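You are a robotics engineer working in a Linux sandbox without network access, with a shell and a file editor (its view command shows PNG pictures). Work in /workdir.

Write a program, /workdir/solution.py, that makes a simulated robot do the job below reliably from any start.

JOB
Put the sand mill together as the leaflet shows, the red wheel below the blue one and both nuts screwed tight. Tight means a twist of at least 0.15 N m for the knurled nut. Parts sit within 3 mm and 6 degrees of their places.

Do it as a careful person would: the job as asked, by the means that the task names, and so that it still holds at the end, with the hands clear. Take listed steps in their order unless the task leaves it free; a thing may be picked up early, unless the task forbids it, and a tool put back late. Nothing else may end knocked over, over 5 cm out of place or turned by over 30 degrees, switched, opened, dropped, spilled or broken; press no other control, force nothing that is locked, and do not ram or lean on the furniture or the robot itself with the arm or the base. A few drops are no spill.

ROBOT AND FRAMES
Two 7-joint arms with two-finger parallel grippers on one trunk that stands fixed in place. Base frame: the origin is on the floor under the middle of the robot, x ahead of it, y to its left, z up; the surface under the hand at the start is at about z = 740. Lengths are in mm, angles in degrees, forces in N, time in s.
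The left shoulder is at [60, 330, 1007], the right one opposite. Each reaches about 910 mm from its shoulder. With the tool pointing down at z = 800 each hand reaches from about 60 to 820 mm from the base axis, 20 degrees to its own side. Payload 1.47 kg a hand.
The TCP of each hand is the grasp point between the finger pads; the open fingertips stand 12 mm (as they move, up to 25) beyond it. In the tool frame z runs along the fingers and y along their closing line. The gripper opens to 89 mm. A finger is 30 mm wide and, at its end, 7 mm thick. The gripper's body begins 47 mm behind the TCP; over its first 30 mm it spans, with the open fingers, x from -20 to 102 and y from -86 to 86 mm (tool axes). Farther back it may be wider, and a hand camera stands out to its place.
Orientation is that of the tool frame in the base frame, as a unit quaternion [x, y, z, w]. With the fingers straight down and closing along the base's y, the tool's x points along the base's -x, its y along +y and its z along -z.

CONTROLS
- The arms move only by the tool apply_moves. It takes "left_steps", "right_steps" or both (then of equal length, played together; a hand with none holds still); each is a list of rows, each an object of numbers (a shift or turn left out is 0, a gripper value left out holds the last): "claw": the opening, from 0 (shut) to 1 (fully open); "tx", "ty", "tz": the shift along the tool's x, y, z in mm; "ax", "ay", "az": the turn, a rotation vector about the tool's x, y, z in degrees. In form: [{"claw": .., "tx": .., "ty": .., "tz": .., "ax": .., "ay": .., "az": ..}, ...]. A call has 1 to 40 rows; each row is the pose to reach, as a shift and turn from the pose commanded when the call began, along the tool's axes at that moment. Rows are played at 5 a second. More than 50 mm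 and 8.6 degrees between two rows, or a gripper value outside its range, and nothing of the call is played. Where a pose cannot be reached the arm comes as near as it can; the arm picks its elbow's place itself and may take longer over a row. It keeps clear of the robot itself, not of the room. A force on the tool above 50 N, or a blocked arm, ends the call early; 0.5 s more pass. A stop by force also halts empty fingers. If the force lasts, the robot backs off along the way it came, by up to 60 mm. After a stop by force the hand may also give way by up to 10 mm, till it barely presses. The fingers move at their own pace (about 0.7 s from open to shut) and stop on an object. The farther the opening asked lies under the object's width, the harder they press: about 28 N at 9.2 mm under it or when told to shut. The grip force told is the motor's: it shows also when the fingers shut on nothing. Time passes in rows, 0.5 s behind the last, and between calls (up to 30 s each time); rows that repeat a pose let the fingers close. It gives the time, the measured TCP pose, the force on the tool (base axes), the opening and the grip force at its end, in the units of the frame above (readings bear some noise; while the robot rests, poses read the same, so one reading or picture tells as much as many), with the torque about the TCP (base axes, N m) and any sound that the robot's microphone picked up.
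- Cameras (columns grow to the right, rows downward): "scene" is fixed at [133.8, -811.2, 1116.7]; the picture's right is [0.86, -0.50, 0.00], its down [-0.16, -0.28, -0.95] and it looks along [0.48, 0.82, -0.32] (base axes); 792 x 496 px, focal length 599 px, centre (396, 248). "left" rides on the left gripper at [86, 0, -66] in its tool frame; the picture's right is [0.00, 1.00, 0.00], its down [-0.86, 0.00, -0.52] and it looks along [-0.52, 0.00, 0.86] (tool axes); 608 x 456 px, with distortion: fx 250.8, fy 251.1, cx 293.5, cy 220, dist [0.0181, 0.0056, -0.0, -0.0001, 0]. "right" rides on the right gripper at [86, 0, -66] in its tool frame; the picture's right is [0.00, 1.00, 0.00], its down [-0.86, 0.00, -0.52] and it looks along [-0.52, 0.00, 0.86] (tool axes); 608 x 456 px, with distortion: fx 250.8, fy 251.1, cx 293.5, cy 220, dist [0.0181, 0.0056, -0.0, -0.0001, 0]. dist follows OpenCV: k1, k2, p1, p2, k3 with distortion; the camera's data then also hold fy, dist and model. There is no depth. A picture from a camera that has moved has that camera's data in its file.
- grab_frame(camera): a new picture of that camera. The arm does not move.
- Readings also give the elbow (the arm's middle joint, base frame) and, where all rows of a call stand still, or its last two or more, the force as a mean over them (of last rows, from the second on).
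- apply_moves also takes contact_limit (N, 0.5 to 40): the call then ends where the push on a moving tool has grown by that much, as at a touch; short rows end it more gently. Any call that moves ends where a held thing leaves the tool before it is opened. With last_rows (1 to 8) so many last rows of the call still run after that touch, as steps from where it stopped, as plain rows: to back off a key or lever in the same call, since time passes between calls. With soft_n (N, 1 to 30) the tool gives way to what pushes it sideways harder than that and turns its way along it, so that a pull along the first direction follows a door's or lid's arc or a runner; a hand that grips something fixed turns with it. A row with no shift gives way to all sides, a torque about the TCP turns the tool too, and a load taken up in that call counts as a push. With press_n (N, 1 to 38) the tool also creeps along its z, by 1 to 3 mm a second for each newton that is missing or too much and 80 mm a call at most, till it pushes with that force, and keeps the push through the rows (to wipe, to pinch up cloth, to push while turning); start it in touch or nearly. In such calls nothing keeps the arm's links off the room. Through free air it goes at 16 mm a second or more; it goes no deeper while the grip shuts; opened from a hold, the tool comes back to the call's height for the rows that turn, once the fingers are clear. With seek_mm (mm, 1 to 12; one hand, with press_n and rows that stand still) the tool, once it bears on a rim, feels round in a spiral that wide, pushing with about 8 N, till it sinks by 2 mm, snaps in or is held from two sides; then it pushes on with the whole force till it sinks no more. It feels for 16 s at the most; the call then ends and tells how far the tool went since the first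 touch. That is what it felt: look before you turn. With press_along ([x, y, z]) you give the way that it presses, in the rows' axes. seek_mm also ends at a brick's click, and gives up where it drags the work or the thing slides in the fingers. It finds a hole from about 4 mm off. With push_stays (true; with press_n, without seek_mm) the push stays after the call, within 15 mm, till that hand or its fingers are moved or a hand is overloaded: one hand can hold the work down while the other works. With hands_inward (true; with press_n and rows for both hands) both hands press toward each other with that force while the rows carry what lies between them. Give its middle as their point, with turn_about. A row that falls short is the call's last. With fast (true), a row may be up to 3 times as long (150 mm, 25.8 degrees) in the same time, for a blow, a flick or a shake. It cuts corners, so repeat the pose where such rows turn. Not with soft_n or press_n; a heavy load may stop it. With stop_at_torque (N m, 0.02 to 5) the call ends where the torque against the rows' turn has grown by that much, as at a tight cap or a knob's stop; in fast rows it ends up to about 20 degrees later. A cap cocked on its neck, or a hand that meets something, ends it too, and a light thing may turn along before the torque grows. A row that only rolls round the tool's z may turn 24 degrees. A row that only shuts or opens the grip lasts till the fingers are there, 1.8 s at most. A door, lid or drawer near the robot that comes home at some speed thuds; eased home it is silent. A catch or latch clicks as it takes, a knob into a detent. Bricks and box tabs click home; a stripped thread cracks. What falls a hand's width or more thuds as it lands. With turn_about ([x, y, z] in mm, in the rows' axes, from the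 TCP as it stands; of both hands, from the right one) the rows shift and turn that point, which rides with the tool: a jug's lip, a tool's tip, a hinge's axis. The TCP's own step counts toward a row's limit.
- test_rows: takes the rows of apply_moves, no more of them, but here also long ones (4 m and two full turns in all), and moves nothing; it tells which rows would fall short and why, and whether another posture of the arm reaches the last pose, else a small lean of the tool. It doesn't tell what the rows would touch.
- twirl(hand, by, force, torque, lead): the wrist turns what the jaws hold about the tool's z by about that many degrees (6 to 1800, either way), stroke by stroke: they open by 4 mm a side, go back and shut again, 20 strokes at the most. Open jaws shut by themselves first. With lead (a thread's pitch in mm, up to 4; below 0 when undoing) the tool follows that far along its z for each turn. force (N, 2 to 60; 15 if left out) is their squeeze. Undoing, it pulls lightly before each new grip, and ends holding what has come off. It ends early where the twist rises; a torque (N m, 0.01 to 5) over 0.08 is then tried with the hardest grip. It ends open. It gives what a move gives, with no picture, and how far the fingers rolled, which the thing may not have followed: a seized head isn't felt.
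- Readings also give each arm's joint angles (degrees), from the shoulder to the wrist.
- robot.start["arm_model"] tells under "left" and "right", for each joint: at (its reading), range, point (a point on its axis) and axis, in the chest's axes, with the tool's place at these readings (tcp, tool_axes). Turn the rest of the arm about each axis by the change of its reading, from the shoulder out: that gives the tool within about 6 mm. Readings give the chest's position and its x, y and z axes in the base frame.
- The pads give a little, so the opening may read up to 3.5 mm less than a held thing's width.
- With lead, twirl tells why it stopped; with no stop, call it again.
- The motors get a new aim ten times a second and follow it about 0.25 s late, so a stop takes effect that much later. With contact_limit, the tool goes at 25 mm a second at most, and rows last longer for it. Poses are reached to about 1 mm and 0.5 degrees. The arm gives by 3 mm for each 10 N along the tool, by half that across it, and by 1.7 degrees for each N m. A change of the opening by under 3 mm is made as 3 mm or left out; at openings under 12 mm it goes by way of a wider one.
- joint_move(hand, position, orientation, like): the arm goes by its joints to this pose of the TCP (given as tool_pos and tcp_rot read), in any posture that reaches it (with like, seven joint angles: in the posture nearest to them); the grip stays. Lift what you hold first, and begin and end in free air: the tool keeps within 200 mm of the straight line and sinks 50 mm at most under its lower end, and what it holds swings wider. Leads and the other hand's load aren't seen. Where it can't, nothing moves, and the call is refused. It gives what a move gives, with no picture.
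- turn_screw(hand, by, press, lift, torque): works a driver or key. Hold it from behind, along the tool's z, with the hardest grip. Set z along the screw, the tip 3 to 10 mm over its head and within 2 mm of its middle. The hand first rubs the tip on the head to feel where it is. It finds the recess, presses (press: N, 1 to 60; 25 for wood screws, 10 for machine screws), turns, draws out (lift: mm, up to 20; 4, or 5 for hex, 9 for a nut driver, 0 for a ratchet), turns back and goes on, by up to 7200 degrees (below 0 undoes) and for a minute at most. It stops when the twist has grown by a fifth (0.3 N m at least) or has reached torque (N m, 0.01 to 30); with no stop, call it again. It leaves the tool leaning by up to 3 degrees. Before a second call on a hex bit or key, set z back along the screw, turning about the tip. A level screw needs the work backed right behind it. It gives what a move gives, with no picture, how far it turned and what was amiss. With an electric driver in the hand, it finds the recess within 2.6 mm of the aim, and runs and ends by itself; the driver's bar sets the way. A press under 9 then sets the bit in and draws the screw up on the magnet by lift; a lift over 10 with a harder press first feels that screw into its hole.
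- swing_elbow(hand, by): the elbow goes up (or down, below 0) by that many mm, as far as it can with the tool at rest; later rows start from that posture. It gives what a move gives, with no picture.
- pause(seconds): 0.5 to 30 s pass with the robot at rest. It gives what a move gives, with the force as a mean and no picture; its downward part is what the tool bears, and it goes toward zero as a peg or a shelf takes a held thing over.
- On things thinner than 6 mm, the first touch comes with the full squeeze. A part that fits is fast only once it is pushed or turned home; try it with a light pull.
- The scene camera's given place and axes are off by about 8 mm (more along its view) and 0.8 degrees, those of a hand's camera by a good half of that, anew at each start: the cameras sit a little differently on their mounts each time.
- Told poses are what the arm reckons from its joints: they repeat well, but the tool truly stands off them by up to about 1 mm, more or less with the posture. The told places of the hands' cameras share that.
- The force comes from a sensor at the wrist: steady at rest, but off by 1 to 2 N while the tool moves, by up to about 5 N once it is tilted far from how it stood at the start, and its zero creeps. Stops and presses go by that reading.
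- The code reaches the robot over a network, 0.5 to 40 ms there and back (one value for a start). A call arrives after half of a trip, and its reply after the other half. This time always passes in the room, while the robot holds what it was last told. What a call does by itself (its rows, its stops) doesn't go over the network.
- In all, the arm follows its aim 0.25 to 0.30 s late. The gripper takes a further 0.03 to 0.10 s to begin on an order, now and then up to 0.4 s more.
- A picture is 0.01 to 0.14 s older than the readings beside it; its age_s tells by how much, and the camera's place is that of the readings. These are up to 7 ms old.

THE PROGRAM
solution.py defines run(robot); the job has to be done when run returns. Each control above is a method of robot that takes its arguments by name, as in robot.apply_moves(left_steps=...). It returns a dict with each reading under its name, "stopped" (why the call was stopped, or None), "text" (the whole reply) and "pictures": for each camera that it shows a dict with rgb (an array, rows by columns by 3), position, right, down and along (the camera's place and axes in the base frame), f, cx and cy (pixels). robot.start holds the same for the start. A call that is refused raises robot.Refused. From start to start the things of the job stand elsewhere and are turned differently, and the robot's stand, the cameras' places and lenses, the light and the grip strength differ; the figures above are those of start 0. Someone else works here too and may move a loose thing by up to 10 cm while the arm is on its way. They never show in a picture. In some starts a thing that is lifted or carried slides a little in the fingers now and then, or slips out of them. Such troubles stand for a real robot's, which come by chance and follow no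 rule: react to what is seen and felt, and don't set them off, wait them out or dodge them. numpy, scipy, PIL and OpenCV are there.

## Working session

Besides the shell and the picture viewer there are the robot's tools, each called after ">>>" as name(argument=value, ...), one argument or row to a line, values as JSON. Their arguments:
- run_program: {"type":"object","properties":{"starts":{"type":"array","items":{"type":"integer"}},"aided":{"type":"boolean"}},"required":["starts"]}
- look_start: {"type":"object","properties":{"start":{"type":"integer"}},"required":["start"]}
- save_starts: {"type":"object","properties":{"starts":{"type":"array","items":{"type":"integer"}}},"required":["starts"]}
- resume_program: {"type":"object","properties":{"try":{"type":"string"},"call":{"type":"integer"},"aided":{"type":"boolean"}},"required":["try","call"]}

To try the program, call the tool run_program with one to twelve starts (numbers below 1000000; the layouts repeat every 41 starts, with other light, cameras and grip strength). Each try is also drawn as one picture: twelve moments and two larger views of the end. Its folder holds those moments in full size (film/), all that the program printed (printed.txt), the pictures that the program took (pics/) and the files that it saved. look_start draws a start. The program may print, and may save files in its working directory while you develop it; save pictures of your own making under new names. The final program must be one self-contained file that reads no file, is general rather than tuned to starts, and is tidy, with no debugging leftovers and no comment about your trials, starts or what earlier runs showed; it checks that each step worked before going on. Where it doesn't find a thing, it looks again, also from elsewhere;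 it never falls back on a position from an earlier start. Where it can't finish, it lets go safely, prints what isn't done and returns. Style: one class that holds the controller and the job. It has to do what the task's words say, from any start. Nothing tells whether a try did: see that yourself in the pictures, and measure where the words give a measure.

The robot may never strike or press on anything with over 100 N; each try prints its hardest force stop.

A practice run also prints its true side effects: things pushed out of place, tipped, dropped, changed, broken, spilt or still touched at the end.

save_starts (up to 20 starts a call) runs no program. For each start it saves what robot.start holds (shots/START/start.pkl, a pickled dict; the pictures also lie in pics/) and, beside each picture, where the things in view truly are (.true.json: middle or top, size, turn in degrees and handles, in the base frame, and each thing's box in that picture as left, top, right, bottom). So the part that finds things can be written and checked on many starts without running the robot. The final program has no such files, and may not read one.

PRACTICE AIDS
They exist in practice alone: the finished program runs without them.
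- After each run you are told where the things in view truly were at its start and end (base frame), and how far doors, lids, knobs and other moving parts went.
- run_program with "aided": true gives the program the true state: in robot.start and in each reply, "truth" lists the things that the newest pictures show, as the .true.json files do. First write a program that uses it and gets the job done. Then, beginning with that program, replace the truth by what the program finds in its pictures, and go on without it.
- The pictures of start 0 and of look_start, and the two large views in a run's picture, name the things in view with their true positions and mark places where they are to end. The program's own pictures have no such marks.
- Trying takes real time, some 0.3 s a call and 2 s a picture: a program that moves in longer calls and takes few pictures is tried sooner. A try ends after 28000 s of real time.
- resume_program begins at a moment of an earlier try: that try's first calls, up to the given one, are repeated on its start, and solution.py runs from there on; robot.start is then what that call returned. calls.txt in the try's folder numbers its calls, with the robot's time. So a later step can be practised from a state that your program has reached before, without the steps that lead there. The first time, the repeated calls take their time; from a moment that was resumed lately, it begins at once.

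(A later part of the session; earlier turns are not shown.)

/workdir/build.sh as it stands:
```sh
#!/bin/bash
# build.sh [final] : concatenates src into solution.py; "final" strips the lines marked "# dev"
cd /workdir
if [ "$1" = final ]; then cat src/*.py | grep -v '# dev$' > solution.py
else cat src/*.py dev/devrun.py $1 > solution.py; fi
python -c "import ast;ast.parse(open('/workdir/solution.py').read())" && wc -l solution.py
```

```bash
cd /workdir && cat src/10_geom.py src/15_arm.py
```

```text
"""Puts the sand mill together as its leaflet shows.

Lengths are in mm and angles in degrees. A pose is a 4 x 4 matrix. The mill's own frame has its origin
in the middle of the base's top, x along the axles, y from the low end of the sides to the tall one.
"""
from functools import lru_cache
from itertools import combinations
from types import SimpleNamespace as Record

import cv2
import numpy as np
from scipy.linalg import block_diag
from scipy.ndimage import gaussian_filter1d
from scipy.sparse.csgraph import dijkstra
from scipy.spatial.transform import Rotation

HANDS = ("left", "right")
TABLE = 740.0
EYE = np.eye(4)
UP = np.array([0.0, 0.0, 1.0])


# ---------------------------------------------------------------- poses

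def pose(place=(0, 0, 0), turn=(0, 0, 0)):
    """The pose with this origin, turned by this rotation vector."""
    T = np.eye(4)
    T[:3, :3] = Rotation.from_rotvec(np.array(turn, float), degrees=True).as_matrix()
    T[:3, 3] = place
    return T


def frame(place, axes):
    """The pose with this origin and these three axes."""
    return pose(place, Rotation.from_matrix(np.transpose(axes)).as_rotvec(degrees=True))


def rot_x(angle):
    return pose(turn=(angle, 0, 0))


def rot_y(angle):
    return pose(turn=(0, angle, 0))


def rot_z(angle):
    return pose(turn=(0, 0, angle))


def spun(angles):
    return np.array([rot_z(angle) for angle in angles])


def inv(T):
    return np.linalg.inv(T)


def put(T, points):
    return np.asarray(points, float) @ T[:3, :3].T + T[:3, 3]


def shifted(T, by):
    """T moved by a vector of the outer frame."""
    T = T.copy()
    T[..., :3, 3] += by
    return T


def turn_of(T):
    return Rotation.from_matrix(T[..., :3, :3]).as_rotvec(degrees=True)


def yaw_of(T):
    return np.degrees(np.arctan2(T[1, 0], T[0, 0]))


def norm(v):
    return np.linalg.norm(v, axis=-1)


def unit(v):
    return v / np.maximum(norm(v), 1e-9)[..., None]


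def angle_between(a, b):
    return np.degrees(np.arccos(np.clip(np.sum(unit(a) * unit(b), -1), -1, 1)))


def nudged(T, x, pivot):
    """T shifted by x[:3] along the axes of the frame `pivot` and turned by x[3:] about them."""
    return pivot @ pose(x[:3], x[3:]) @ inv(pivot) @ T


def backed(T, by):
    """A tool's pose drawn back along its fingers."""
    return T @ pose((0, 0, -by))


# ---------------------------------------------------------------- shapes

GRAIN = 0.25
FIELD_RIM = 25.0


def oblong(width, length, corner=0.0, at=(0, 0)):
    """Outline of a rectangle with round corners."""
    arc = np.radians(np.linspace(0, 90, 7) if corner else [0.0])
    points = [np.c_[sx * (width / 2 - corner) + corner * np.cos(arc + k * np.pi / 2),
                    sy * (length / 2 - corner) + corner * np.sin(arc + k * np.pi / 2)]
              for k, (sx, sy) in enumerate(((1, 1), (-1, 1), (-1, -1), (1, -1)))]
    return np.vstack(points) + at


def circle(radius, at=(0, 0), count=24):
    angles = np.arange(count) * 2 * np.pi / count
    return radius * np.c_[np.cos(angles), np.sin(angles)] + at


def edge_samples(a, b, left, right, crease):
    """Points along the edges a-b: place, direction, normals of the two faces, length, whether it is a drawn crease."""
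    length = norm(b - a)
    count = np.maximum(1, np.round(length / 2.5)).astype(int) * (length > 1e-6)
    k = np.repeat(np.arange(len(a)), count)
    share = (np.arange(len(k)) - np.repeat(np.cumsum(count) - count, count) + 0.5) / count[k]
    left, right = np.broadcast_to(left, a.shape), np.broadcast_to(right, a.shape)
    return np.c_[a[k] + (b - a)[k] * share[:, None], unit(b - a)[k], left[k], right[k],
                 length[k] / count[k], np.full(len(k), crease)]


def solid(loops, span=None, at=EYE, creases=(), rounded=False):
    """A prism of the loops (outline, then holes) over the heights `span`; with no span, the loop turned about z.

    `creases` names the prism's ends (0, 1) whose edges show in a picture wherever they are in sight;
    those of a `rounded` outline don't.
    """
    edges = []
    loops = [np.array(loop, float) for loop in loops]
    for index, loop in enumerate(loops):
        if (cv2.contourArea(loop.astype(np.float32), True) > 0) != (index == 0):
            loop = loop[::-1]
        ahead = np.roll(loop, -1, 0)
        out = unit((ahead - loop)[:, ::-1] * [1, -1])
        if span:
            lift = lambda flat, z: np.c_[flat, np.full(len(flat), z)]
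            for end, z in enumerate(span):
                sharp = end in creases and (index > 0 or not rounded)
                edges.append(edge_samples(lift(loop, z), lift(ahead, z), lift(out, 0), UP * (2 * end - 1), sharp))
            edges.append(edge_samples(lift(loop, span[0]), lift(loop, span[1]), lift(out, 0), lift(np.roll(out, 1, 0), 0), False))
        else:
            step = 2 * np.pi / (48 if loop[:, 0].max() > 10 else 20)
            spin = lambda flat, a: np.c_[flat[:, 0] * np.cos(a), flat[:, 0] * np.sin(a), flat[:, 1]]
            off_axis = (loop[:, 0] + ahead[:, 0]) > 0
            for a in np.arange(0, 2 * np.pi - 1e-6, step):
                edges.append(edge_samples(spin(loop, a), spin(loop, a + step), spin(out, a + step / 2),
                                          spin(np.roll(out, 1, 0), a + step / 2), False))
                edges.append(edge_samples(spin(loop[off_axis], a), spin(ahead[off_axis], a), spin(out[off_axis], a - step / 2),
                                          spin(out[off_axis], a + step / 2), False))
    edges = np.vstack(edges)
    edges[:, :3] = put(at, edges[:, :3])
    edges[:, 3:12] = (edges[:, 3:12].reshape(-1, 3) @ at[:3, :3].T).reshape(-1, 9)
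    if not span:
        loops.append(loops[0] * [-1, 1])
    corner = np.vstack(loops).min(0) - FIELD_RIM
    grain = max(GRAIN, np.ptp(np.vstack(loops), axis=0).max() / 800)
    inside = np.zeros(((np.vstack(loops).max(0) + FIELD_RIM - corner) / grain).astype(int)[::-1], np.uint8)
    for index, loop in enumerate(loops):
        cv2.fillPoly(inside, [np.round((loop - corner) / grain * 16).astype(np.int32)], int(index == 0 or not span), shift=4)
    field = grain * (cv2.distanceTransform(1 - inside, cv2.DIST_L2, 5) - cv2.distanceTransform(inside, cv2.DIST_L2, 5) + inside)
    return Record(edges=edges, back=inv(at), span=span, field=field, corner=corner, grain=grain)


def turned(*profile, at=EYE):
    """The solid that a line of points (radius, height), from the axis back to it, sweeps about z."""
    return solid([profile], at=at)


def block(low, high, at=EYE):
    (x0, y0, z0), (x1, y1, z1) = low, high
    return solid([[(x0, y0), (x1, y0), (x1, y1), (x0, y1)]], (z0, z1), at)


def thinned(points, spacing):
    return points[np.unique(np.round(points / spacing), axis=0, return_index=True)[1]]


def shape(*solids):
    edges = np.vstack([s.edges for s in solids])
    centre = (edges[:, :3].min(0) + edges[:, :3].max(0)) / 2
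    radius = norm(edges[:, :3] - centre).max()
    core = np.vstack([0.8 * s.edges[:, :3] + 0.2 * s.edges[:, :3].mean(0) for s in solids])
    return Record(solids=solids, edges=edges, centre=centre, radius=radius,
                  cloud=thinned(edges[:, :3], 6), core=thinned(core, radius / 4))


def distance(form, points):
    """Signed distance from points of its own frame to a shape."""
    nearest = np.full(points.shape[:-1], np.inf)
    for s in form.solids:
        p = put(s.back, points)
        flat = p[..., :2] if s.span else np.stack([np.hypot(p[..., 0], p[..., 1]), p[..., 2]], -1)
        cell = (flat - s.corner) / s.grain
        kept = np.clip(cell, 0, np.array(s.field.shape[::-1]) - 1)
        index = (kept + 0.5).astype(int)
        d = s.field[index[..., 1], index[..., 0]] + np.abs(cell - kept).max(-1) * s.grain
        if s.span:
            h = np.maximum(s.span[0] - p[..., 2], p[..., 2] - s.span[1])
            d = np.where((d > 0) & (h > 0), np.hypot(d, h), np.maximum(d, h))
        nearest = np.minimum(nearest, d)
    return nearest


def clearance(points, things, limit=20.0):
    """Distance of each point from the nearest of the things, pairs of shape and pose, up to `limit`."""
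    nearest = np.full(len(points), limit)
    for form, T in things:
        near = norm(points - put(T, form.centre)) < form.radius + limit
        if near.any():
            nearest[near] = np.minimum(nearest[near], distance(form, put(inv(T), points[near])))
    return nearest


def blocked(eye, points, things, beyond=0.0, step=1.2):
    """Whether the sight line to each point, carried on by `beyond`, runs through one of the things."""
    hit = np.zeros(len(points), bool)
    way, far = unit(points - eye), norm(points - eye) + beyond
    for form, T in things:
        centre = put(T, form.centre) - eye
        middle = way @ centre
        half = np.sqrt(np.maximum(form.radius ** 2 - centre @ centre + middle ** 2, 0))
        depth, end = np.maximum(middle - half, 25), np.minimum(middle + half, far)
        back = inv(T)
        live = np.flatnonzero((depth < end) & ~hit)
        while len(live):
            d = distance(form, put(back, eye + way[live] * depth[live, None]))
            hit[live[d < -0.1]] = True
            depth[live] += np.maximum(d, step)
            live = live[(d >= -0.1) & (depth[live] < end[live])]
    return hit


# ---------------------------------------------------------------- the arms

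FULLY_OPEN = 88.8
PADS = 30  # so many of the gripper's balls are its pads
DOWN = rot_y(180)
MOUNT = pose((86.4, 0, -66.2)) @ rot_y(-31.14) @ rot_z(90)  # a hand's camera in its tool frame


def make_arm(start, hand):
    model = start["arm_model"][hand]
    chest = frame(start["chest position"], start["chest axes"])
    points, axes = put(chest, model["point"]), unit(np.array(model["axis"]) @ chest[:3, :3].T)
    twists = np.zeros((7, 4, 4))
    twists[:, :3, :3] = np.cross(np.eye(3), axes[:, None])
    twists[:, :3, 3] = np.cross(points, axes)
    arm = Record(at=np.array(model["at"]), limits=np.array(model["range"]).T, points=points, axes=axes, twists=twists,
                 tool=chest @ frame(model["tcp"], model["tool_axes"]), side=np.sign(points[0, 1]))
    joints = forward(arm, np.outer(np.arange(180.0), np.arange(7) == 3))[1]
    arm.span = norm(joints[:, 4] - points[0]).max()
    return arm


def forward(arm, q):
    """For rows of joint angles: the tool's poses, and a point and the direction of each joint's axis."""
    angles = np.radians(q - arm.at)[..., None, None]
    T, points, axes = np.broadcast_to(EYE, (len(q), 4, 4)), [], []
    for k, twist in enumerate(arm.twists):
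        axes.append(T[:, :3, :3] @ arm.axes[k])
        points.append(T[:, :3, :3] @ arm.points[k] + T[:, :3, 3])
        T = T @ (EYE + np.sin(angles[:, k]) * twist + (1 - np.cos(angles[:, k])) * (twist @ twist))
    return T @ arm.tool, np.stack(points, 1), np.stack(axes, 1)


def posture(arm, goals, swivel):
    """Joint angles for tool poses, with the third joint at `swivel`, and how strained each is (infinite if out of reach)."""
    place, way = goals[:, :3, 3], goals[:, :3, 2]
    out = place - 220 * way - arm.points[0]
    q = np.tile([0.0, 20, 0, 100, 0, 70, 0], (len(goals), 1))
    q[:, 0] = np.degrees(np.arctan2(out[:, 1], out[:, 0])) * arm.axes[0, 2]
    q[:, 2] = swivel
    free = [0, 1, 3, 4, 5]
    live = np.flatnonzero(norm(out) < arm.span + 110)
    for _ in range(30):
        T, points, axes = forward(arm, q[live])
        miss = np.c_[(place[live] - T[:, :3, 3]) / 300, way[live] - T[:, :3, 2]]
        slopes = np.concatenate([np.cross(axes, T[:, None, :3, 3] - points) / 300, np.cross(axes, T[:, None, :3, 2])], 2)[:, free]
        step = np.linalg.solve(slopes @ slopes.transpose(0, 2, 1) + 1e-3 * np.eye(5), slopes @ miss[..., None])[..., 0]
        size = np.abs(step).max(1, initial=1e-9)
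        q[live[:, None], free] += np.degrees(step) * np.minimum(1, 0.4 / size)[:, None]
        q[live] = np.clip(q[live], arm.limits[0] + 4, arm.limits[1] - 4)
        live = live[size > 3e-4]
    T, points, axes = forward(arm, q)
    q[:, 6] = np.degrees(np.arctan2(np.sum(np.cross(T[:, :3, 0], goals[:, :3, 0]) * axes[:, 6], 1),
                                    np.sum(T[:, :3, 0] * goals[:, :3, 0], 1)))
    slack = arm.span - norm(points[:, 4] - arm.points[0])
    reached = (norm(place - T[:, :3, 3]) + 300 * norm(way - T[:, :3, 2]) < 1) & (slack > 8) & (np.abs(q[:, 6]) < 171)
    strain = sum(np.maximum(excess, 0) ** 2 for excess in (
        1 - slack / 45, (np.abs(q[:, 6]) - 145) / 25, (np.abs(q[:, 4]) - 60) / 60, (25 - q[:, 5]) / 15, (35 - q[:, 3]) / 20))
    return q, np.where(reached & (q[:, 5] > 8), strain, np.inf)


def inverse(arm, goals):
    """The arm's postures for tool poses: with the elbow upright, or swung aside where that spares the wrist its stop."""
    q, strain = posture(arm, goals, 0)
    tight = np.flatnonzero(np.abs(q[:, 6]) > 162)
    for swivel in (-45, 45) if len(tight) else ():
        other, load = posture(arm, goals[tight], swivel)
        better = load + 0.3 < strain[tight]
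        q[tight[better]], strain[tight[better]] = other[better], load[better] + 0.3
    return q, strain


def fingertip(opening):
    """How far beyond the TCP the fingertips stand."""
    return np.sqrt(55 ** 2 - (opening / 2 - 8.9) ** 2) - 30


def beads(xs, line, radius, spacing):
    """Balls (x, y, z, radius) along a line of points (y, z), once for each x."""
    line = np.array(line, float)
    points = np.vstack([np.linspace(a, b, int(np.ceil(norm(b - a) / spacing)) + 1) for a, b in zip(line, line[1:])])
    return np.array([(x, y, z, radius) for x in xs for y, z in points])


@lru_cache
def gripper(opening):
    """Balls that cover the gripper with its camera and wrist, in the tool frame; the pads come first."""
    y, tip = opening / 2, fingertip(opening)
    knuckle = np.array([y + 26, tip - 61])
    link = knuckle - (35, -91)
    bulge = knuckle - 0.17 * link + 0.28 * link[::-1] * (1, -1)
    finger = [beads(np.linspace(-11.5, 11.5, 5), [(y + 3.5, tip - 3.5), (y + 3.5, tip - 14)], 3.5, 5.5),
              beads(np.linspace(-9.5, 9.5, 4), [(y + 6, tip - 20), (y + 6, tip - 33)], 6, 7),
              beads((-8, 0, 8), [(y + 10, tip - 45), (20, -76)], 8, 11),
              beads((-6, 6), [(y + 10, tip - 45), knuckle, bulge, (35, -91)], 10, 12)]
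    both = [np.vstack([balls, balls * (1, -1, 1, 1)]) for balls in finger]
    body = [beads((-9, 5, 19), [(-36, -60), (36, -60)], 14, 15), beads((-6, 12), [(-30, -80), (30, -80)], 22, 20),
            beads((0,), [(-18, -105), (18, -105), (18, -135), (-18, -135)], 36, 20), beads((-38,), [(0, -96), (0, -110)], 21, 14),
            beads((0,), [(0, -160), (0, -260)], 46, 25), [(93, 0, -77, 22), (72, 0, -97, 14), (52, 0, -112, 14)]]
    return np.vstack(both + body)


def placed(balls, poses):
    """The middles of balls of a frame, at each of that frame's poses."""
    return balls[:, :3] @ poses[:, :3, :3].transpose(0, 2, 1) + poses[:, None, :3, 3]


def line(a, b, reach=30.0, swing=7.0):
    """Poses from a (left out) to b, evenly and no farther apart than that."""
    turn = turn_of(inv(a) @ b)
    count = int(max(norm(b[:3, 3] - a[:3, 3]) / reach, norm(turn) / swing)) + 1
    shares = np.arange(1, count + 1) / count
    return np.array([shifted(a @ pose(turn=share * turn), share * (b - a)[:3, 3]) for share in shares])


def sweep(arm, a, b):
    """Joint angles on the even way from a to b, at which the tool stands some 15 mm apart."""
    corners = placed(np.array([(0, 0, 180), (100, 0, -70)]), forward(arm, np.linspace(a, b, 9))[0])
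    return np.linspace(a, b, int(8 * norm(np.diff(corners, axis=0)).max() / 15) + 2)


def room(arm, q, balls, obstacles):
    """For rows of joint angles, how far each ball of the tool and of the forearm stays from the obstacles and the table."""
    T, joints, _ = forward(arm, q)
    forearm = joints[:, 4, None] + np.linspace(0, 0.6, 5)[:, None] * (joints[:, 3, None] - joints[:, 4, None])
    middles = np.concatenate([placed(balls, T), forearm], 1)
    gaps = clearance(middles.reshape(-1, 3), obstacles, 80.0).reshape(middles.shape[:2])
    return np.minimum(gaps, middles[..., 2] - TABLE) - np.r_[balls[:, 3], np.full(5, 55)]
```

```bash
cd /workdir && cat src/20_vision.py dev/devrun.py dev/lg.sh; ./build.sh
```

```text
# ---------------------------------------------------------------- pictures

COLOURS = {  # hue from, hue to, least saturation
    "red": (338, 370, 0.35), "orange": (12, 30, 0.48), "yellow": (39, 62, 0.5), "green": (100, 156, 0.2),
    "teal": (158, 200, 0.2), "blue": (208, 241, 0.3), "purple": (243, 292, 0.2), "wood": (22, 44, 0.19)}
COARSE, FINE = (14, 8, 4), (3, 1.5, 1)  # how far from where it is expected an edge is sought, stage by stage


def make_view(picture, hand, place, opening, fix):
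    """A hand's picture with its camera's pose and its colours, balanced on the grey that fills most of it."""
    rgb = picture["rgb"].astype(np.float32)
    smooth = cv2.GaussianBlur(rgb, (0, 0), 0.8)
    top, low = smooth.max(2), smooth.min(2)
    plain = (top > 0.55 * np.percentile(top, 80)) & (top - low < 0.22 * top)
    grey = np.median(smooth[plain], axis=0) if plain.sum() > 2000 else np.full(3, 170.0)
    tool = frame(place, MOUNT[:3, :3] @ [picture["right"], picture["down"], picture["along"]])
    view = Record(hand=hand, opening=opening, rgb=rgb, tool=tool, told=tool @ MOUNT, masks={},
                  hsv=cv2.cvtColor((smooth / grey).astype(np.float32), cv2.COLOR_RGB2HSV),
                  focal=np.array([picture["f"], picture.get("fy", picture["f"])]),
                  middle=np.array([picture["cx"], picture["cy"]]), warp=np.array(picture.get("dist", (0, 0)))[:2])
    set_camera(view, fix)
    return view


def set_camera(view, fix):
    """Corrects the told pose of a view's camera, and marks the pixels that the gripper leaves free."""
    view.pose = view.told @ pose(fix[:3], fix[3:])
    view.free = np.ones(view.rgb.shape[:2], np.uint8)
    view.free[:4] = view.free[-4:] = view.free[:, :4] = view.free[:, -4:] = 0
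    balls = gripper(view.opening)
    balls = balls[balls[:, 2] > -85]
    centres = put(view.tool, balls[:, :3])
    ahead = put(inv(view.pose), centres)[:, 2] > 2 * balls[:, 3]
    for centre, radius in zip(centres[ahead], balls[ahead, 3]):
        across = np.linalg.svd([centre - view.pose[:3, 3]])[2][1:]
        rim = project(view, centre + circle(radius + 1.0, count=10) @ across)
        cv2.fillConvexPoly(view.free, np.round(rim).astype(np.int32), 0)


def project(view, points, camera=None):
    p = put(inv(view.pose if camera is None else camera), points)
    flat = p[..., :2] / np.maximum(p[..., 2:], 0.01)
    r2 = np.minimum((flat ** 2).sum(-1, keepdims=True), 4)
    return flat * (1 + view.warp[0] * r2 + view.warp[1] * r2 ** 2) * view.focal + view.middle


def rays(view, pixels):
    flat = seen = (np.asarray(pixels, float) - view.middle) / view.focal
    for _ in range(4):
        r2 = (flat ** 2).sum(-1, keepdims=True)
        flat = seen / (1 + view.warp[0] * r2 + view.warp[1] * r2 ** 2)
    return unit(np.concatenate([flat, np.ones_like(flat[..., :1])], -1) @ view.pose[:3, :3].T)


def at_height(view, pixels, z):
    way = rays(view, pixels)
    return view.pose[:3, 3] + way * (z - view.pose[2, 3]) / np.minimum(way[..., 2:], -1e-3)


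def pick(image, pixels):
    """The values of an image at pixels; those outside it get its rim's."""
    cells = np.clip(pixels + 0.5, 0, np.array(image.shape[1::-1]) - 1).astype(int)
    return image[cells[..., 1], cells[..., 0]]


def in_picture(view, pixels):
    return pick(view.free, pixels) > 0


def mask_of(view, colours):
    if colours not in view.masks:
        hue, saturation, value = np.moveaxis(view.hsv, 2, 0)
        mask = (value < 0.58) & (saturation * value < 0.08) & ("black" in colours)
        for low, high, least in (COLOURS[name] for name in colours if name in COLOURS):
            mask |= ((hue - low) % 360 < high - low) & (saturation > least) & (saturation * value > 0.06)
        view.masks[colours] = cv2.medianBlur(mask.astype(np.uint8), 3)
    return view.masks[colours]


def sample(image, pixels):
    """Interpolated values of an image at a two-dimensional array of pixels."""
    pixels = pixels.astype(np.float32)
    return cv2.remap(image, pixels[..., 0], pixels[..., 1], cv2.INTER_LINEAR, borderMode=cv2.BORDER_REPLICATE)


def contour(form, T, view, others=(), creases=True, stride=1):
    """The edge points of a shape that show in a view: own place, pixel, outward direction, weight, on the outline."""
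    eye = put(inv(T), view.pose[:3, 3])
    e = form.edges
    facing = np.c_[np.sum(e[:, 6:9] * (eye - e[:, :3]), 1), np.sum(e[:, 9:12] * (eye - e[:, :3]), 1)] > 0
    e = e[(facing[:, 0] != facing[:, 1]) | (facing.all(1) & (e[:, 13] > 0) & creases)][::stride]
    e = e[in_picture(view, project(view, put(T, e[:, :3])))]
    points, sight = e[:, :3], unit(eye - e[:, :3])
    across = np.cross(e[:, 3:6], sight)
    weight = np.minimum(e[:, 12] * norm(across) / 2, 1)
    across = unit(across) * np.sign(np.sum(across * (e[:, 6:9] + e[:, 9:12]), 1))[:, None]
    own = [(form, EYE)]
    outline = ~blocked(eye, points + 0.9 * across, own, beyond=2 * form.radius)
    shown = outline.copy()
    inner = np.flatnonzero(~outline & (e[:, 13] > 0) & creases)
    shown[inner] = ~blocked(eye, points[inner] + 0.5 * unit(e[inner, 6:9] + e[inner, 9:12]), own, beyond=-1)
    for side in (-1.5, 1.5):
        live = np.flatnonzero(shown)
        shown[live] = ~blocked(view.pose[:3, 3], put(T, points[live] + side * across[live]), others, beyond=-2.5)
    points, along, across = points[shown], e[shown, 3:6], across[shown]
    pixels = project(view, put(T, points))
    normal = unit(project(view, put(T, points + 0.1 * along)) - pixels)[:, ::-1] * [1, -1]
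    normal *= np.sign(np.sum(normal * (project(view, put(T, points + 0.1 * across)) - pixels), 1))[:, None]
    return Record(points=points, pixels=pixels, normal=normal, weight=weight[shown], outline=outline[shown])


def mask_edges(mask, edge, reach):
    """How far outward of each edge point the mask ends, and whether it does within reach."""
    steps = np.arange(-reach - 2, reach + 2.5)
    line = sample(mask.astype(np.float32), edge.pixels[:, None] + steps[:, None] * edge.normal[:, None])
    fall = line[:, :-3] + line[:, 1:-2] - line[:, 2:-1] - line[:, 3:]
    middles = steps[1:-2] + 0.5
    best = np.argmax(np.where(fall > 1.1, fall - 1.5 * np.abs(middles) / reach, -9), 1)
    return middles[best], fall[np.arange(len(best)), best] > 1.1


def colour_edges(view, edge, reach):
    """How far outward of each edge point the colour changes most, and whether it does so clearly."""
    steps = np.arange(-reach - 3, reach + 3.1, 0.5)
    line = edge.pixels[:, None] + steps[:, None] * edge.normal[:, None]
    side = edge.normal[:, None, ::-1] * [1, -1]
    colours = sum(sample(view.rgb, line + k * side) for k in (-1, 0, 1)) / 3
    shade = 0.8 * edge.outline  # along an outline, hue tells more than brightness
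    colours -= shade[:, None, None] * colours.mean(2, keepdims=True)
    change = norm(gaussian_filter1d(colours, 1.6, axis=1, order=1))[:, 5:-5]
    steps = steps[5:-5]
    peak = (change[:, 1:-1] >= change[:, :-2]) & (change[:, 1:-1] > change[:, 2:])
    best = 1 + np.argmax(change[:, 1:-1] * peak * np.exp(-0.5 * (steps[1:-1] / reach) ** 2), 1)
    before, top, after = (change[np.arange(len(best)), best + k] for k in (-1, 0, 1))
    offset = steps[best] + 0.25 * (after - before) / np.maximum(2 * top - before - after, 1e-3)
    return offset, peak.any(1) & (top > 2 * (1 - shade))


def match(kind, T, view, others, stage):
    """Pairs a part's edge points with edges of a picture: by its colour's mask in a coarse stage, else by the sharpest one."""
    coarse = stage > FINE[0]
    edge = contour(kind.form, T, view, others, creases=not coarse, stride=1 + coarse)
    reach = max(stage * view.focal[0] / norm(middle_of(kind, T) - view.pose[:3, 3]), 3 if coarse else 1.3 + stage / 3)
    offset, found = np.zeros(0), np.zeros(0, bool)
    if len(edge.points):
        offset, found = mask_edges(mask_of(view, kind.colours), edge, reach) if coarse else colour_edges(view, edge, reach)
    total = edge.weight.sum()
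    worth = min(1, 40 / max(total, 1))  # the errors of one picture's many points go together
    return Record(points=edge.points[found], normal=edge.normal[found], goal=(edge.pixels + offset[:, None] * edge.normal)[found],
                  outline=edge.outline[found, None], total=total,
                  terms=np.c_[edge.weight[found], np.tile((reach / 4, worth), (found.sum(), 1))])


def fit(sights, spread, stages, x=None):
    """Finds the numbers x, each expected within its spread of zero, that lay models onto their pictures.

    sights(x) lists, for each picture: kind of part, its pose, view, the camera's pose, the things that may hide it.
    Blur makes an outline seem a little wider or narrower, which is allowed for.
    Returns x and the share of the edge points that were met.
    """
    x = np.zeros(len(spread)) if x is None else x
    for stage in stages:
        matches = [match(kind, T, Record(**{**vars(view), "pose": camera}), others, stage) for kind, T, view, camera, others in sights(x)]
        weight, scale, worth = np.vstack([m.terms for m in matches] + [np.zeros((0, 3))]).T
        if weight.sum() < 4:
            return x, 0.0

        def misses(x):
            return np.concatenate([np.sum((project(view, put(T, m.points), camera) - m.goal) * m.normal, 1)
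                                   for (_, T, view, camera, _), m in zip(sights(x), matches)])

        miss = misses(x)
        slopes = np.column_stack([(misses(x + step) - miss) / 0.01 for step in 0.01 * np.eye(len(x))]
                                 + [block_diag(*(m.outline for m in matches))])
        firmness = np.r_[spread, np.full(len(matches), 0.6)] ** -2.0
        change, pull = np.zeros(len(firmness)), firmness * np.r_[x, np.zeros(len(matches))]
        for _ in range(8):
            trust = worth * weight / (1 + ((miss + slopes @ change) / scale) ** 2) / (2 * scale) ** 2
            change = -np.linalg.solve(slopes.T * trust @ slopes + np.diag(firmness), slopes.T * trust @ miss + pull)
        x = x + change[:len(x)]
    return x, weight[np.abs(miss + slopes @ change) < np.maximum(1.0, 1.5 * scale)].sum() / sum(m.total for m in matches)


FLAT = (30, 30, 1e-3, 1e-3, 1e-3, 20)  # the spreads of a thing that slides on the table,
NEAR = (30, 30, 0.4, 0.5, 0.5, 20)  # of one whose rest is known,
LOOSE = (15, 15, 8, 6, 6, 15)  # of one that may lie anyhow,
GRIPPED = (1, 0.4, 0.3, 0.3, 0.5, 0.3)  # of one between the pads, in the tool's axes,
SLID = (6, 0.6, 6, 0.6, 10, 0.6)  # of one that has slid there,
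SEATED = (0.7, 0.7, 0.3, 0.6, 0.6, 0.6)  # and of one that has some play in its seat


def middle_of(kind, T):
    return put(T, kind.form.centre)


def refine(kind, T, views, others, spread, stages=COARSE + FINE, pivot=None):
    """The pose near T in which a part fits its pictures best, and the share of its edges that are then met."""
    pivot = pose(middle_of(kind, T)) if pivot is None else pivot

    def sights(x):
        moved = nudged(T, x, pivot)
        return [(kind, moved, view, view.pose, others) for view in views]

    x, share = fit(sights, spread, stages)
    return nudged(T, x, pivot), share


def follow(kind, T, views, others, spread, wide, pivot=None):
    """Like refine, for a part that is most likely still at T, but may have moved by the spread `wide`."""
    stayed = refine(kind, T, views, others, spread, FINE, pivot)
    moved = stayed if stayed[1] > 0.85 else refine(kind, T, views, others, wide, pivot=pivot)
    log("   follow", stayed[1], moved[1], (moved[0] - T)[:3, 3])  # dev
    return moved if moved[1] > stayed[1] + 0.1 else stayed


def settle(kind, T, views, others):
    """Like refine, for a part that lies anyhow: it is taken to rest on the table unless the pictures tell otherwise."""
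    T, share = refine(kind, T, views, others, LOOSE)
    up = T[2, :3]
    for rest in kind.rests:
        own = np.r_[unit(up[:2]) * norm(rest[2, :2]), rest[2, 2]] if kind.round else rest[2, :3]
        tilt = angle_between(own, up)
        level = nudged(T, np.r_[0, 0, 0, unit(np.cross(T[:3, :3] @ own, UP)) * tilt], pose(middle_of(kind, T)))
        drop = level[2, 3] - TABLE - rest[2, 3]
        if tilt < 15 and abs(drop) < 4:
            level, met = refine(kind, shifted(level, -drop * UP), views, others, FLAT, FINE)
            if met > share - 0.07:
                return level, met
    return T, share


def footing(kind, T, others):
    """How well a pose rests on something, neither in the air nor sunk into the table: 1 at best."""
    points = put(T, kind.form.edges[::3, :3])
    gap = min(max(clearance(points, others).min(), 0), points[:, 2].min() - TABLE)
    return 1.0 if kind.level else np.clip(1.2 - abs(gap) / 8, 0.5, 1)


def showing(kind, T, views, others, count=4):
    """The views that show a part best."""
    points = put(T, kind.form.core)
    worth = np.array([(in_picture(view, project(view, points)) & ~blocked(view.pose[:3, 3], points, others, -3, 2.5)).mean() ** 2
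                      / norm(points.mean(0) - view.pose[:3, 3]) for view in views])
    return [views[k] for k in np.argsort(-worth)[:count] if worth[k] > max(0.15 * worth.max(), 1e-4)]


def likeness(kind, poses, views, others):
    """For each pose, how well the part's colour fills its outline in the views and ends there: 1 at best."""
    ways = circle(1, count=12).T
    score, weight = np.zeros(len(poses)), np.full(len(poses), 0.2)
    points = placed(kind.form.core, poses)
    for view in views:
        pixels = project(view, points)
        middle = pixels.mean(1, keepdims=True)
        rim = np.take_along_axis(pixels, ((pixels - middle) @ ways).argmax(1)[..., None], 1)
        ring = middle + 1.55 * (rim - middle) + 1.5 * ways.T
        seen = in_picture(view, pixels) & ~blocked(view.pose[:3, 3], points[0], others, -3, 2.5).all()
        mask = mask_of(view, kind.colours[:1])
        score += (pick(mask, pixels) * seen).mean(1) - (pick(mask, ring) * in_picture(view, ring)).mean(1) * seen.mean(1)
        weight += seen.mean(1)
    return score / weight


def blots(kind, views, others, height, count=3):
    """The likeliest places for the middle of a part at this height: where its colour shows in all views."""
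    grid = np.stack(np.meshgrid(np.arange(230, 980, 5.0), np.arange(-680, 680, 5.0), [height], indexing="ij"), -1)[:, :, 0]
    coloured, seen = np.zeros(grid.shape[:2]), np.full(grid.shape[:2], 0.4)
    for view in views:
        pixels = project(view, grid)
        free = in_picture(view, pixels) & (norm(grid - view.pose[:3, 3]) < 650)
        coloured += pick(mask_of(view, kind.colours[:1]), pixels) * free
        seen += free
    share = coloured / seen * (clearance(grid.reshape(-1, 3), others, 4.0) > 3).reshape(seen.shape)
    size = kind.form.radius / 5
    share = cv2.GaussianBlur(share, (0, 0), 0.4 * size) - cv2.GaussianBlur(share, (0, 0), 1.1 * size)
    peaks = (share >= cv2.dilate(share, np.ones((5, 5)))) & (share > 0.06)
    return grid[peaks][np.argsort(-share[peaks])[:count]]


def sureness(kind, T, share, views, others):
    return share * np.clip(1.5 * likeness(kind, T[None], views, others)[0], 0, 1)


def search(kind, views, others, support=TABLE):
    """Seeks a part in the views, at rest at about this height. Returns its pose and how sure that is, up to 1."""
    steps = 6.0 * np.arange(-int(kind.form.radius / 22), int(kind.form.radius / 22) + 1)
    shifts = np.array([(x, y, 0) for x in steps for y in steps])
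    guesses = []
    for place in blots(kind, views, others, support + middle_of(kind, kind.rests[0])[2]):
        for rest in kind.rests:
            yaws = np.arange(0, kind.period, 360 if kind.round and abs(rest[2, 2]) > 0.99 else 10)
            poses, yaws = np.repeat(spun(yaws) @ rest, len(shifts), 0), np.repeat(yaws, len(shifts))
            poses[:, :3, 3] += np.resize(shifts, (len(poses), 3)) + (*place[:2], support)
            score = likeness(kind, poses, views, others)
            for _ in range(kind.ways):
                best = score.argmax()
                guesses.append((score[best], poses[best], 1.0 if rest is kind.rests[0] else 0.85))
                score[np.abs((yaws - yaws[best] + kind.period / 2) % kind.period - kind.period / 2) < 35] = -1
    guesses.sort(key=lambda guess: -guess[0])
    found = (None, 0.0)
    for score, T, usual in guesses[:6]:
        near = showing(kind, T, views, others)
        if near and score > max(0.15, guesses[0][0] - 0.25):
            T, share = refine(kind, T, near, others, FLAT) if kind.level else settle(kind, T, near, others)
            sure = usual * footing(kind, T, others) * sureness(kind, T, share, near, others)
            log("    guess", round(score, 2), p6(T), round(share, 2), round(sure, 2))  # dev
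            found = max(found, (T, sure), key=lambda pair: pair[1])
    return found


def calibrate(things, views, fix, stages):
    """Finds how one camera truly sits on its mount, from its views of things that stand level: pairs of kind and pose.

    Returns the mount's correction as six numbers, the things' poses and the share of their edges that are met.
    """
    def poses(x):
        return [T @ pose((dx, dy, 0), (0, 0, yaw)) for (_, T), (dx, dy, yaw) in zip(things, x[6:].reshape(-1, 3))]

    def sights(x):
        mount, moved = pose(x[:3], x[3:6]), poses(x)
        return [(things[k][0], moved[k], view, view.told @ mount, others[k]) for k, view in pairs]

    others = [[(other.form, T) for other, T in things if other is not kind] for kind, _ in things]
    pairs = [(k, view) for k, (kind, T) in enumerate(things) for view in showing(kind, T, views, others[k], 9)]
    x, share = fit(sights, [8, 8, 12, 0.6, 0.6, 0.6] + [20, 20, 10] * len(things), stages, np.r_[fix, np.zeros(3 * len(things))])
    return x[:6], poses(x), share


def landmarks(views):
    """Points in space that two of the views show alike."""
    sift, marks, points = cv2.SIFT_create(contrastThreshold=0.02), [], [np.zeros((0, 3))]
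    for view in views:
        grey = np.clip(view.rgb.mean(2) * 170 / np.percentile(view.rgb, 80), 0, 255).astype(np.uint8)
        keys, looks = sift.detectAndCompute(grey, view.free)
        if keys:
            marks.append((view.pose[:3, 3], rays(view, [key.pt for key in keys]), unit(looks)))
    for (a, u, these), (b, v, those) in combinations(marks, 2):
        alike = these @ those.T
        partner = alike.argmax(1)
        mutual = (alike.max(1) > 0.85) & (alike.argmax(0)[partner] == np.arange(len(partner)))
        u, v = u[mutual], v[partner[mutual]]
        across = np.cross(u, v)
        depth = np.sum(np.cross(b - a, v) * across, 1) / np.maximum(norm(across), 0.01) ** 2
        met = (np.abs(unit(across) @ (b - a)) < 2) & (norm(across) > 0.15) & (depth > 50) & (depth < 900)
        points.append(a + u[met] * depth[met, None])
    return np.vstack(points)


def find_leaflet(views, others):
    """The leaflet, a sheet that leans back by 30 degrees, as a wedge and its pose; None if it doesn't show."""
    points = landmarks(views)
    points = points[(points[:, 2] > TABLE + 8) & (points[:, 2] < TABLE + 280) & (clearance(points, others) > 10)]
    feet = np.arange(400, 1100, 3.0)
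    best = (60, None)
    for T in spun(np.arange(-50, 50.1, 1)):
        p = put(inv(T), points)
        foot = p[:, 0] - (p[:, 2] - TABLE) * np.tan(np.radians(30))
        counts = np.convolve(np.histogram(foot, feet)[0], (1, 2, 1), "same")
        if counts.max() > best[0]:
            at = feet[counts.argmax()] + 1.5
            ends = np.percentile(p[np.abs(foot - at) < 5, 1], (1, 99))
            best = (counts.max(), T @ pose((at, ends.mean(), TABLE)), 215 + max(395 - np.ptp(ends), 0) / 2)
    if best[1] is None:
        return None
    return shape(solid([[(-4, 0), (200, 0), (200, 270), (152, 270)]], (-best[2], best[2]), rot_x(90))), best[1]



# ================= dev helpers
import pickle as _pickle, time as _time, traceback as _tb
np.set_printoptions(precision=2, suppress=True, linewidth=220)
import copy as _copy
def _cp(h): return h and dict(name=h.name, hand=h.hand, tool=h.hold.tool.copy(), width=h.hold.width)
_LOG = []
_PICS = []
def log(*a):
    _LOG.append(" ".join(str(round(x, 2)) if isinstance(x, float) else str(x) for x in a))
def p6(T):
    return np.r_[T[:3, 3], turn_of(T)]
def log_call(s, control, a):
    s.ncall = getattr(s, "ncall", 0) + 1
    h = a.get("hand") or ("left" if "left_steps" in a else "right")
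    st = s.state
    opts = {k: v for k, v in a.items() if k not in ("left_steps", "right_steps", "hand", "position", "orientation", "like")}
    log(f"  #{s.ncall} {st['time_s']}s cpu{_time.process_time():.0f} {control} {h[0]} n{len(a.get(h + '_steps', ()))} {opts or ''} pos{st[h + '_tool_pos']} q{np.round(st[h + '_joint angles']).astype(int).tolist()}",
        f"F{st[h + '_ft_force']} M{st[h + '_ft_torque']} w{st[h + '_grip_width']}/{st[h + '_finger_force']}", st["stopped"] or "")
    extra = [l for l in st["text"].split("\n") if not l.startswith(("left_", "right_", "time_s", "chest", "left joints allow", "right joints allow"))]
    if extra: log("     TEXT", extra)
_SNAP = {}
def snap(s):
    _SNAP[s.ncall] = _copy.deepcopy(dict(poses=s.poses, seated=s.seated, held=s.held, fix=s.fix, aim=s.aim, ground=s.ground, tight=s.tight, state={k: v for k, v in s.state.items() if k != "pictures"}))
def restore(s, run, call):
    d = _pickle.load(open(f"/workdir/runs/{run}/dev.pkl", "rb"))
    vars(s).update(d["snap"][call]); s.fixtures = d["fixtures"]; s.ncall = call
def log_miss(s, h):
    snap(s)
    D = s.tool(h) @ inv(s.aim[h])
    _LOG[-1] += f" miss{(s.tool(h) - s.aim[h])[:3, 3]}{turn_of(D)}"
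def log_view(s, picture, view):
    s.ncall = getattr(s, "ncall", 0) + 1
    snap(s); view.n = len(_PICS); view.call = s.ncall
    meta = {k: v for k, v in picture.items() if k != "rgb"}
    _PICS.append(dict(meta=meta, hand=view.hand, opening=view.opening, fix=s.fix[view.hand], call=s.ncall, aim=s.aim[view.hand].copy(), tool=s.tool(view.hand),
                      poses=dict(s.poses), seated=list(s.seated), held=_cp(s.held)))
    log(f"  #{s.ncall} look {view.hand} v{view.n} view-aim", (view.tool - s.aim[view.hand])[:3, 3], turn_of(view.tool @ inv(s.aim[view.hand])))
def dev_main(mill):
    mill.build()
RESUME = None
def run(robot):
    if RESUME:
        robot.start.update({k: v for k, v in _pickle.load(open(f"/workdir/runs/{RESUME[0]}/dev.pkl", "rb"))["start"].items() if k not in robot.start})
    mill = SandMill(robot)
    if RESUME: restore(mill, *RESUME)
    try:
        dev_main(mill)
    except BaseException:
        log(_tb.format_exc()); print(_tb.format_exc()[-600:])
    finally:
        open("log.txt", "w").write("\n".join(_LOG) + "\n")
        _pickle.dump(dict(pics=_PICS, start={k: v for k, v in robot.start.items() if k != "pictures"}, fix=mill.fix,
                          poses=mill.poses, snap=_SNAP, fixtures=mill.fixtures), open("dev.pkl", "wb"))
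        print("t", mill.state["time_s"], "cpu", round(_time.process_time()), "pics", len(_PICS))
#!/bin/bash
# lg.sh run : compact log
grep -v "guess\|joint_move\|TEXT \[\"stopped in row\|^  File\|^    [~^a-z]" /workdir/runs/$1/log.txt | sed -e 's/ cpu[0-9]*//; s/ q\[[^]]*\]//; s/apply_moves //; s/ view-aim.*//; s/stopped in row \([0-9]*\) ([a-z]* hand): /STOP\1 /; s/the force on the tool changed by as much as was asked; the commanded pose now lies on the row.s line, as far along as the tool got/touch/; s/  */ /g' | cut -c1-${2:-200}
1570 solution.py
```

>>> run_program(
  starts=[18,27,2,34],
)

```text
start 18: the program ran to its end; ended at 794 s after 290 calls; force stops 0; side effects: none; picture: runs/020_start18/film.png
truly, at the start (base frame, mm): mill base middle [545.0, -4.0, 751.0], turned 59.0 degrees; catch tub middle [749.0, 12.0, 755.0], turned -92.0 degrees; mill side middle [692.0, 265.0, 847.0], turned -90.0 degrees; mill side middle [692.0, 195.0, 847.0], turned -90.0 degrees; paddle wheel middle [726.0, 138.0, 768.0], turned 7.0 degrees; paddle wheel middle [514.0, 343.0, 768.0], turned 154.0 degrees; mill bridge middle [620.0, -210.0, 763.0], turned -87.0 degrees; mill funnel middle [730.0, -147.0, 771.0], turned 11.0 degrees; mill sieve middle [563.0, -402.0, 750.0], turned -59.0 degrees; knurled nut middle [505.0, -166.0, 746.0], turned -64.0 degrees; knurled nut middle [557.0, -204.0, 746.0], turned 143.0 degrees
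truly, at the end (base frame, mm): mill base middle [545.0, -4.0, 751.0], turned 59.0 degrees; catch tub middle [555.0, -10.0, 772.0], turned 149.0 degrees; mill side middle [567.0, 30.0, 848.0], turned 59.0 degrees; mill side middle [525.0, -40.0, 848.0], turned 59.0 degrees; paddle wheel middle [571.0, -20.0, 824.0], turned 59.0 degrees; paddle wheel middle [534.0, 2.0, 884.0], turned -121.0 degrees; mill bridge middle [531.0, 4.0, 932.0], turned 58.0 degrees; mill funnel middle [544.0, -4.0, 954.0], turned 97.0 degrees; mill sieve middle [545.0, -3.0, 986.0], turned -28.0 degrees; knurled nut middle [494.0, -21.0, 943.0], turned -22.0 degrees; knurled nut middle [536.0, 49.0, 943.0], turned -173.0 degrees
Setback: the blue wheel isn't where it was
Setback: the nut 1 doesn't go home
Seated: 10 ['nut 1', 'nut 2']
t 793.6 cpu 52 pics 87

start 27: the program ran to its end; ended at 452 s after 246 calls; force stops 0; side effects: none; picture: runs/020_start27/film.png
truly, at the start (base frame, mm): mill base middle [480.0, -14.0, 751.0], turned 85.0 degrees; catch tub middle [637.0, -44.0, 755.0], turned -93.0 degrees; mill side middle [642.0, 265.0, 847.0], turned -90.0 degrees; mill side middle [642.0, 195.0, 847.0], turned -90.0 degrees; paddle wheel middle [399.0, 141.0, 768.0], turned 119.0 degrees; paddle wheel middle [639.0, 352.0, 768.0], turned -90.0 degrees; mill bridge middle [570.0, -210.0, 763.0], turned -87.0 degrees; mill funnel middle [813.0, -249.0, 771.0], turned 9.0 degrees; mill sieve middle [488.0, -325.0, 750.0], turned -87.0 degrees; knurled nut middle [501.0, -192.0, 746.0], turned 3.0 degrees; knurled nut middle [665.0, 131.0, 746.0], turned 101.0 degrees
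truly, at the end (base frame, mm): mill base middle [480.0, -14.0, 751.0], turned 85.0 degrees; catch tub middle [491.0, -15.0, 772.0], turned 175.0 degrees; mill side middle [485.0, 28.0, 847.0], turned 85.0 degrees; mill side middle [478.0, -55.0, 847.0], turned 85.0 degrees; paddle wheel middle [511.0, -15.0, 824.0], turned 85.0 degrees; paddle wheel middle [468.0, -13.0, 884.0], turned -95.0 degrees; mill bridge middle [570.0, -210.0, 763.0], turned -87.0 degrees; mill funnel middle [813.0, -249.0, 771.0], turned 9.0 degrees; mill sieve middle [488.0, -325.0, 750.0], turned -87.0 degrees; knurled nut middle [501.0, -192.0, 746.0], turned 3.0 degrees; knurled nut middle [665.0, 131.0, 746.0], turned 101.0 degrees
Setback: the blue wheel doesn't sit right
Setback: no hand can bring the blue wheel to its seat
Setback: no hand can bring the blue wheel to its seat
Setback: no hand can bring the blue wheel to its seat
Setback: no hand can bring the blue wheel to its seat
Setback: no hand can bring the blue wheel to its seat
Seated: 4 []
t 451.7 cpu 64 pics 92

start 2: the program ran to its end; ended at 469 s after 258 calls; force stops 0; side effects: none; picture: runs/020_start2/film.png
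truly, at the start (base frame, mm): mill base middle [719.0, 15.0, 751.0], turned -85.0 degrees; catch tub middle [507.0, -330.0, 755.0], turned 2.0 degrees; mill side middle [692.0, 265.0, 847.0], turned -90.0 degrees; mill side middle [692.0, 195.0, 847.0], turned -90.0 degrees; paddle wheel middle [499.0, 327.0, 768.0], turned -38.0 degrees; paddle wheel middle [561.0, 100.0, 768.0], turned -99.0 degrees; mill bridge middle [622.0, -247.0, 763.0], turned -86.0 degrees; mill funnel middle [759.0, -222.0, 771.0], turned 83.0 degrees; mill sieve middle [751.0, -375.0, 750.0], turned 143.0 degrees; knurled nut middle [548.0, -30.0, 746.0], turned -152.0 degrees; knurled nut middle [469.0, -75.0, 746.0], turned 152.0 degrees
truly, at the end (base frame, mm): mill base middle [695.0, 13.0, 751.0], turned -82.0 degrees; catch tub middle [507.0, -330.0, 755.0], turned 2.0 degrees; mill side middle [692.0, 265.0, 847.0], turned -90.0 degrees; mill side middle [692.0, 195.0, 847.0], turned -90.0 degrees; paddle wheel middle [499.0, 327.0, 768.0], turned -38.0 degrees; paddle wheel middle [561.0, 100.0, 768.0], turned -99.0 degrees; mill bridge middle [622.0, -247.0, 763.0], turned -86.0 degrees; mill funnel middle [759.0, -222.0, 771.0], turned 83.0 degrees; mill sieve middle [751.0, -375.0, 750.0], turned 143.0 degrees; knurled nut middle [440.0, 91.0, 746.0], turned -129.0 degrees; knurled nut middle [469.0, -75.0, 746.0], turned 152.0 degrees
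Setback: the base hasn't followed the hand
Setback: the base hasn't followed the hand
Setback: the base hasn't followed the hand
Setback: the base hasn't followed the hand
Setback: the base hasn't followed the hand
Setback: the base hasn't followed the hand
Seated: 0 []
t 469.3 cpu 39 pics 83

start 34: the program ran to its end; ended at 685 s after 236 calls; force stops 0; side effects: none; picture: runs/020_start34/film.png
truly, at the start (base frame, mm): mill base middle [563.0, 32.0, 751.0], turned 100.0 degrees; catch tub middle [742.0, -50.0, 755.0], turned 118.0 degrees; mill side middle [692.0, 265.0, 847.0], turned -90.0 degrees; mill side middle [692.0, 195.0, 847.0], turned -90.0 degrees; paddle wheel middle [695.0, 353.0, 768.0], turned -43.0 degrees; paddle wheel middle [802.0, 282.0, 768.0], turned -85.0 degrees; mill bridge middle [623.0, -218.0, 763.0], turned -85.0 degrees; mill funnel middle [654.0, -401.0, 759.0], turned 79.0 degrees; mill sieve middle [485.0, -401.0, 750.0], turned -106.0 degrees; knurled nut middle [733.0, -204.0, 746.0], turned -112.0 degrees; knurled nut middle [451.0, -143.0, 746.0], turned 27.0 degrees
truly, at the end (base frame, mm): mill base middle [563.0, 32.0, 751.0], turned 100.0 degrees; catch tub middle [574.0, 34.0, 772.0], turned 100.0 degrees; mill side middle [557.0, 73.0, 848.0], turned 100.0 degrees; mill side middle [571.0, -8.0, 848.0], turned 100.0 degrees; paddle wheel middle [593.0, 37.0, 824.0], turned 100.0 degrees; paddle wheel middle [550.0, 31.0, 884.0], turned -80.0 degrees; mill bridge middle [546.0, 30.0, 932.0], turned 100.0 degrees; mill funnel middle [561.0, 32.0, 954.0], turned -173.0 degrees; mill sieve middle [562.0, 31.0, 986.0], turned 6.0 degrees; knurled nut middle [521.0, 66.0,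 943.0], turned -146.0 degrees; knurled nut middle [535.0, -14.0, 943.0], turned -6.0 degrees
Seated: 10 ['nut 1', 'nut 2']
t 684.7 cpu 42 pics 69
```

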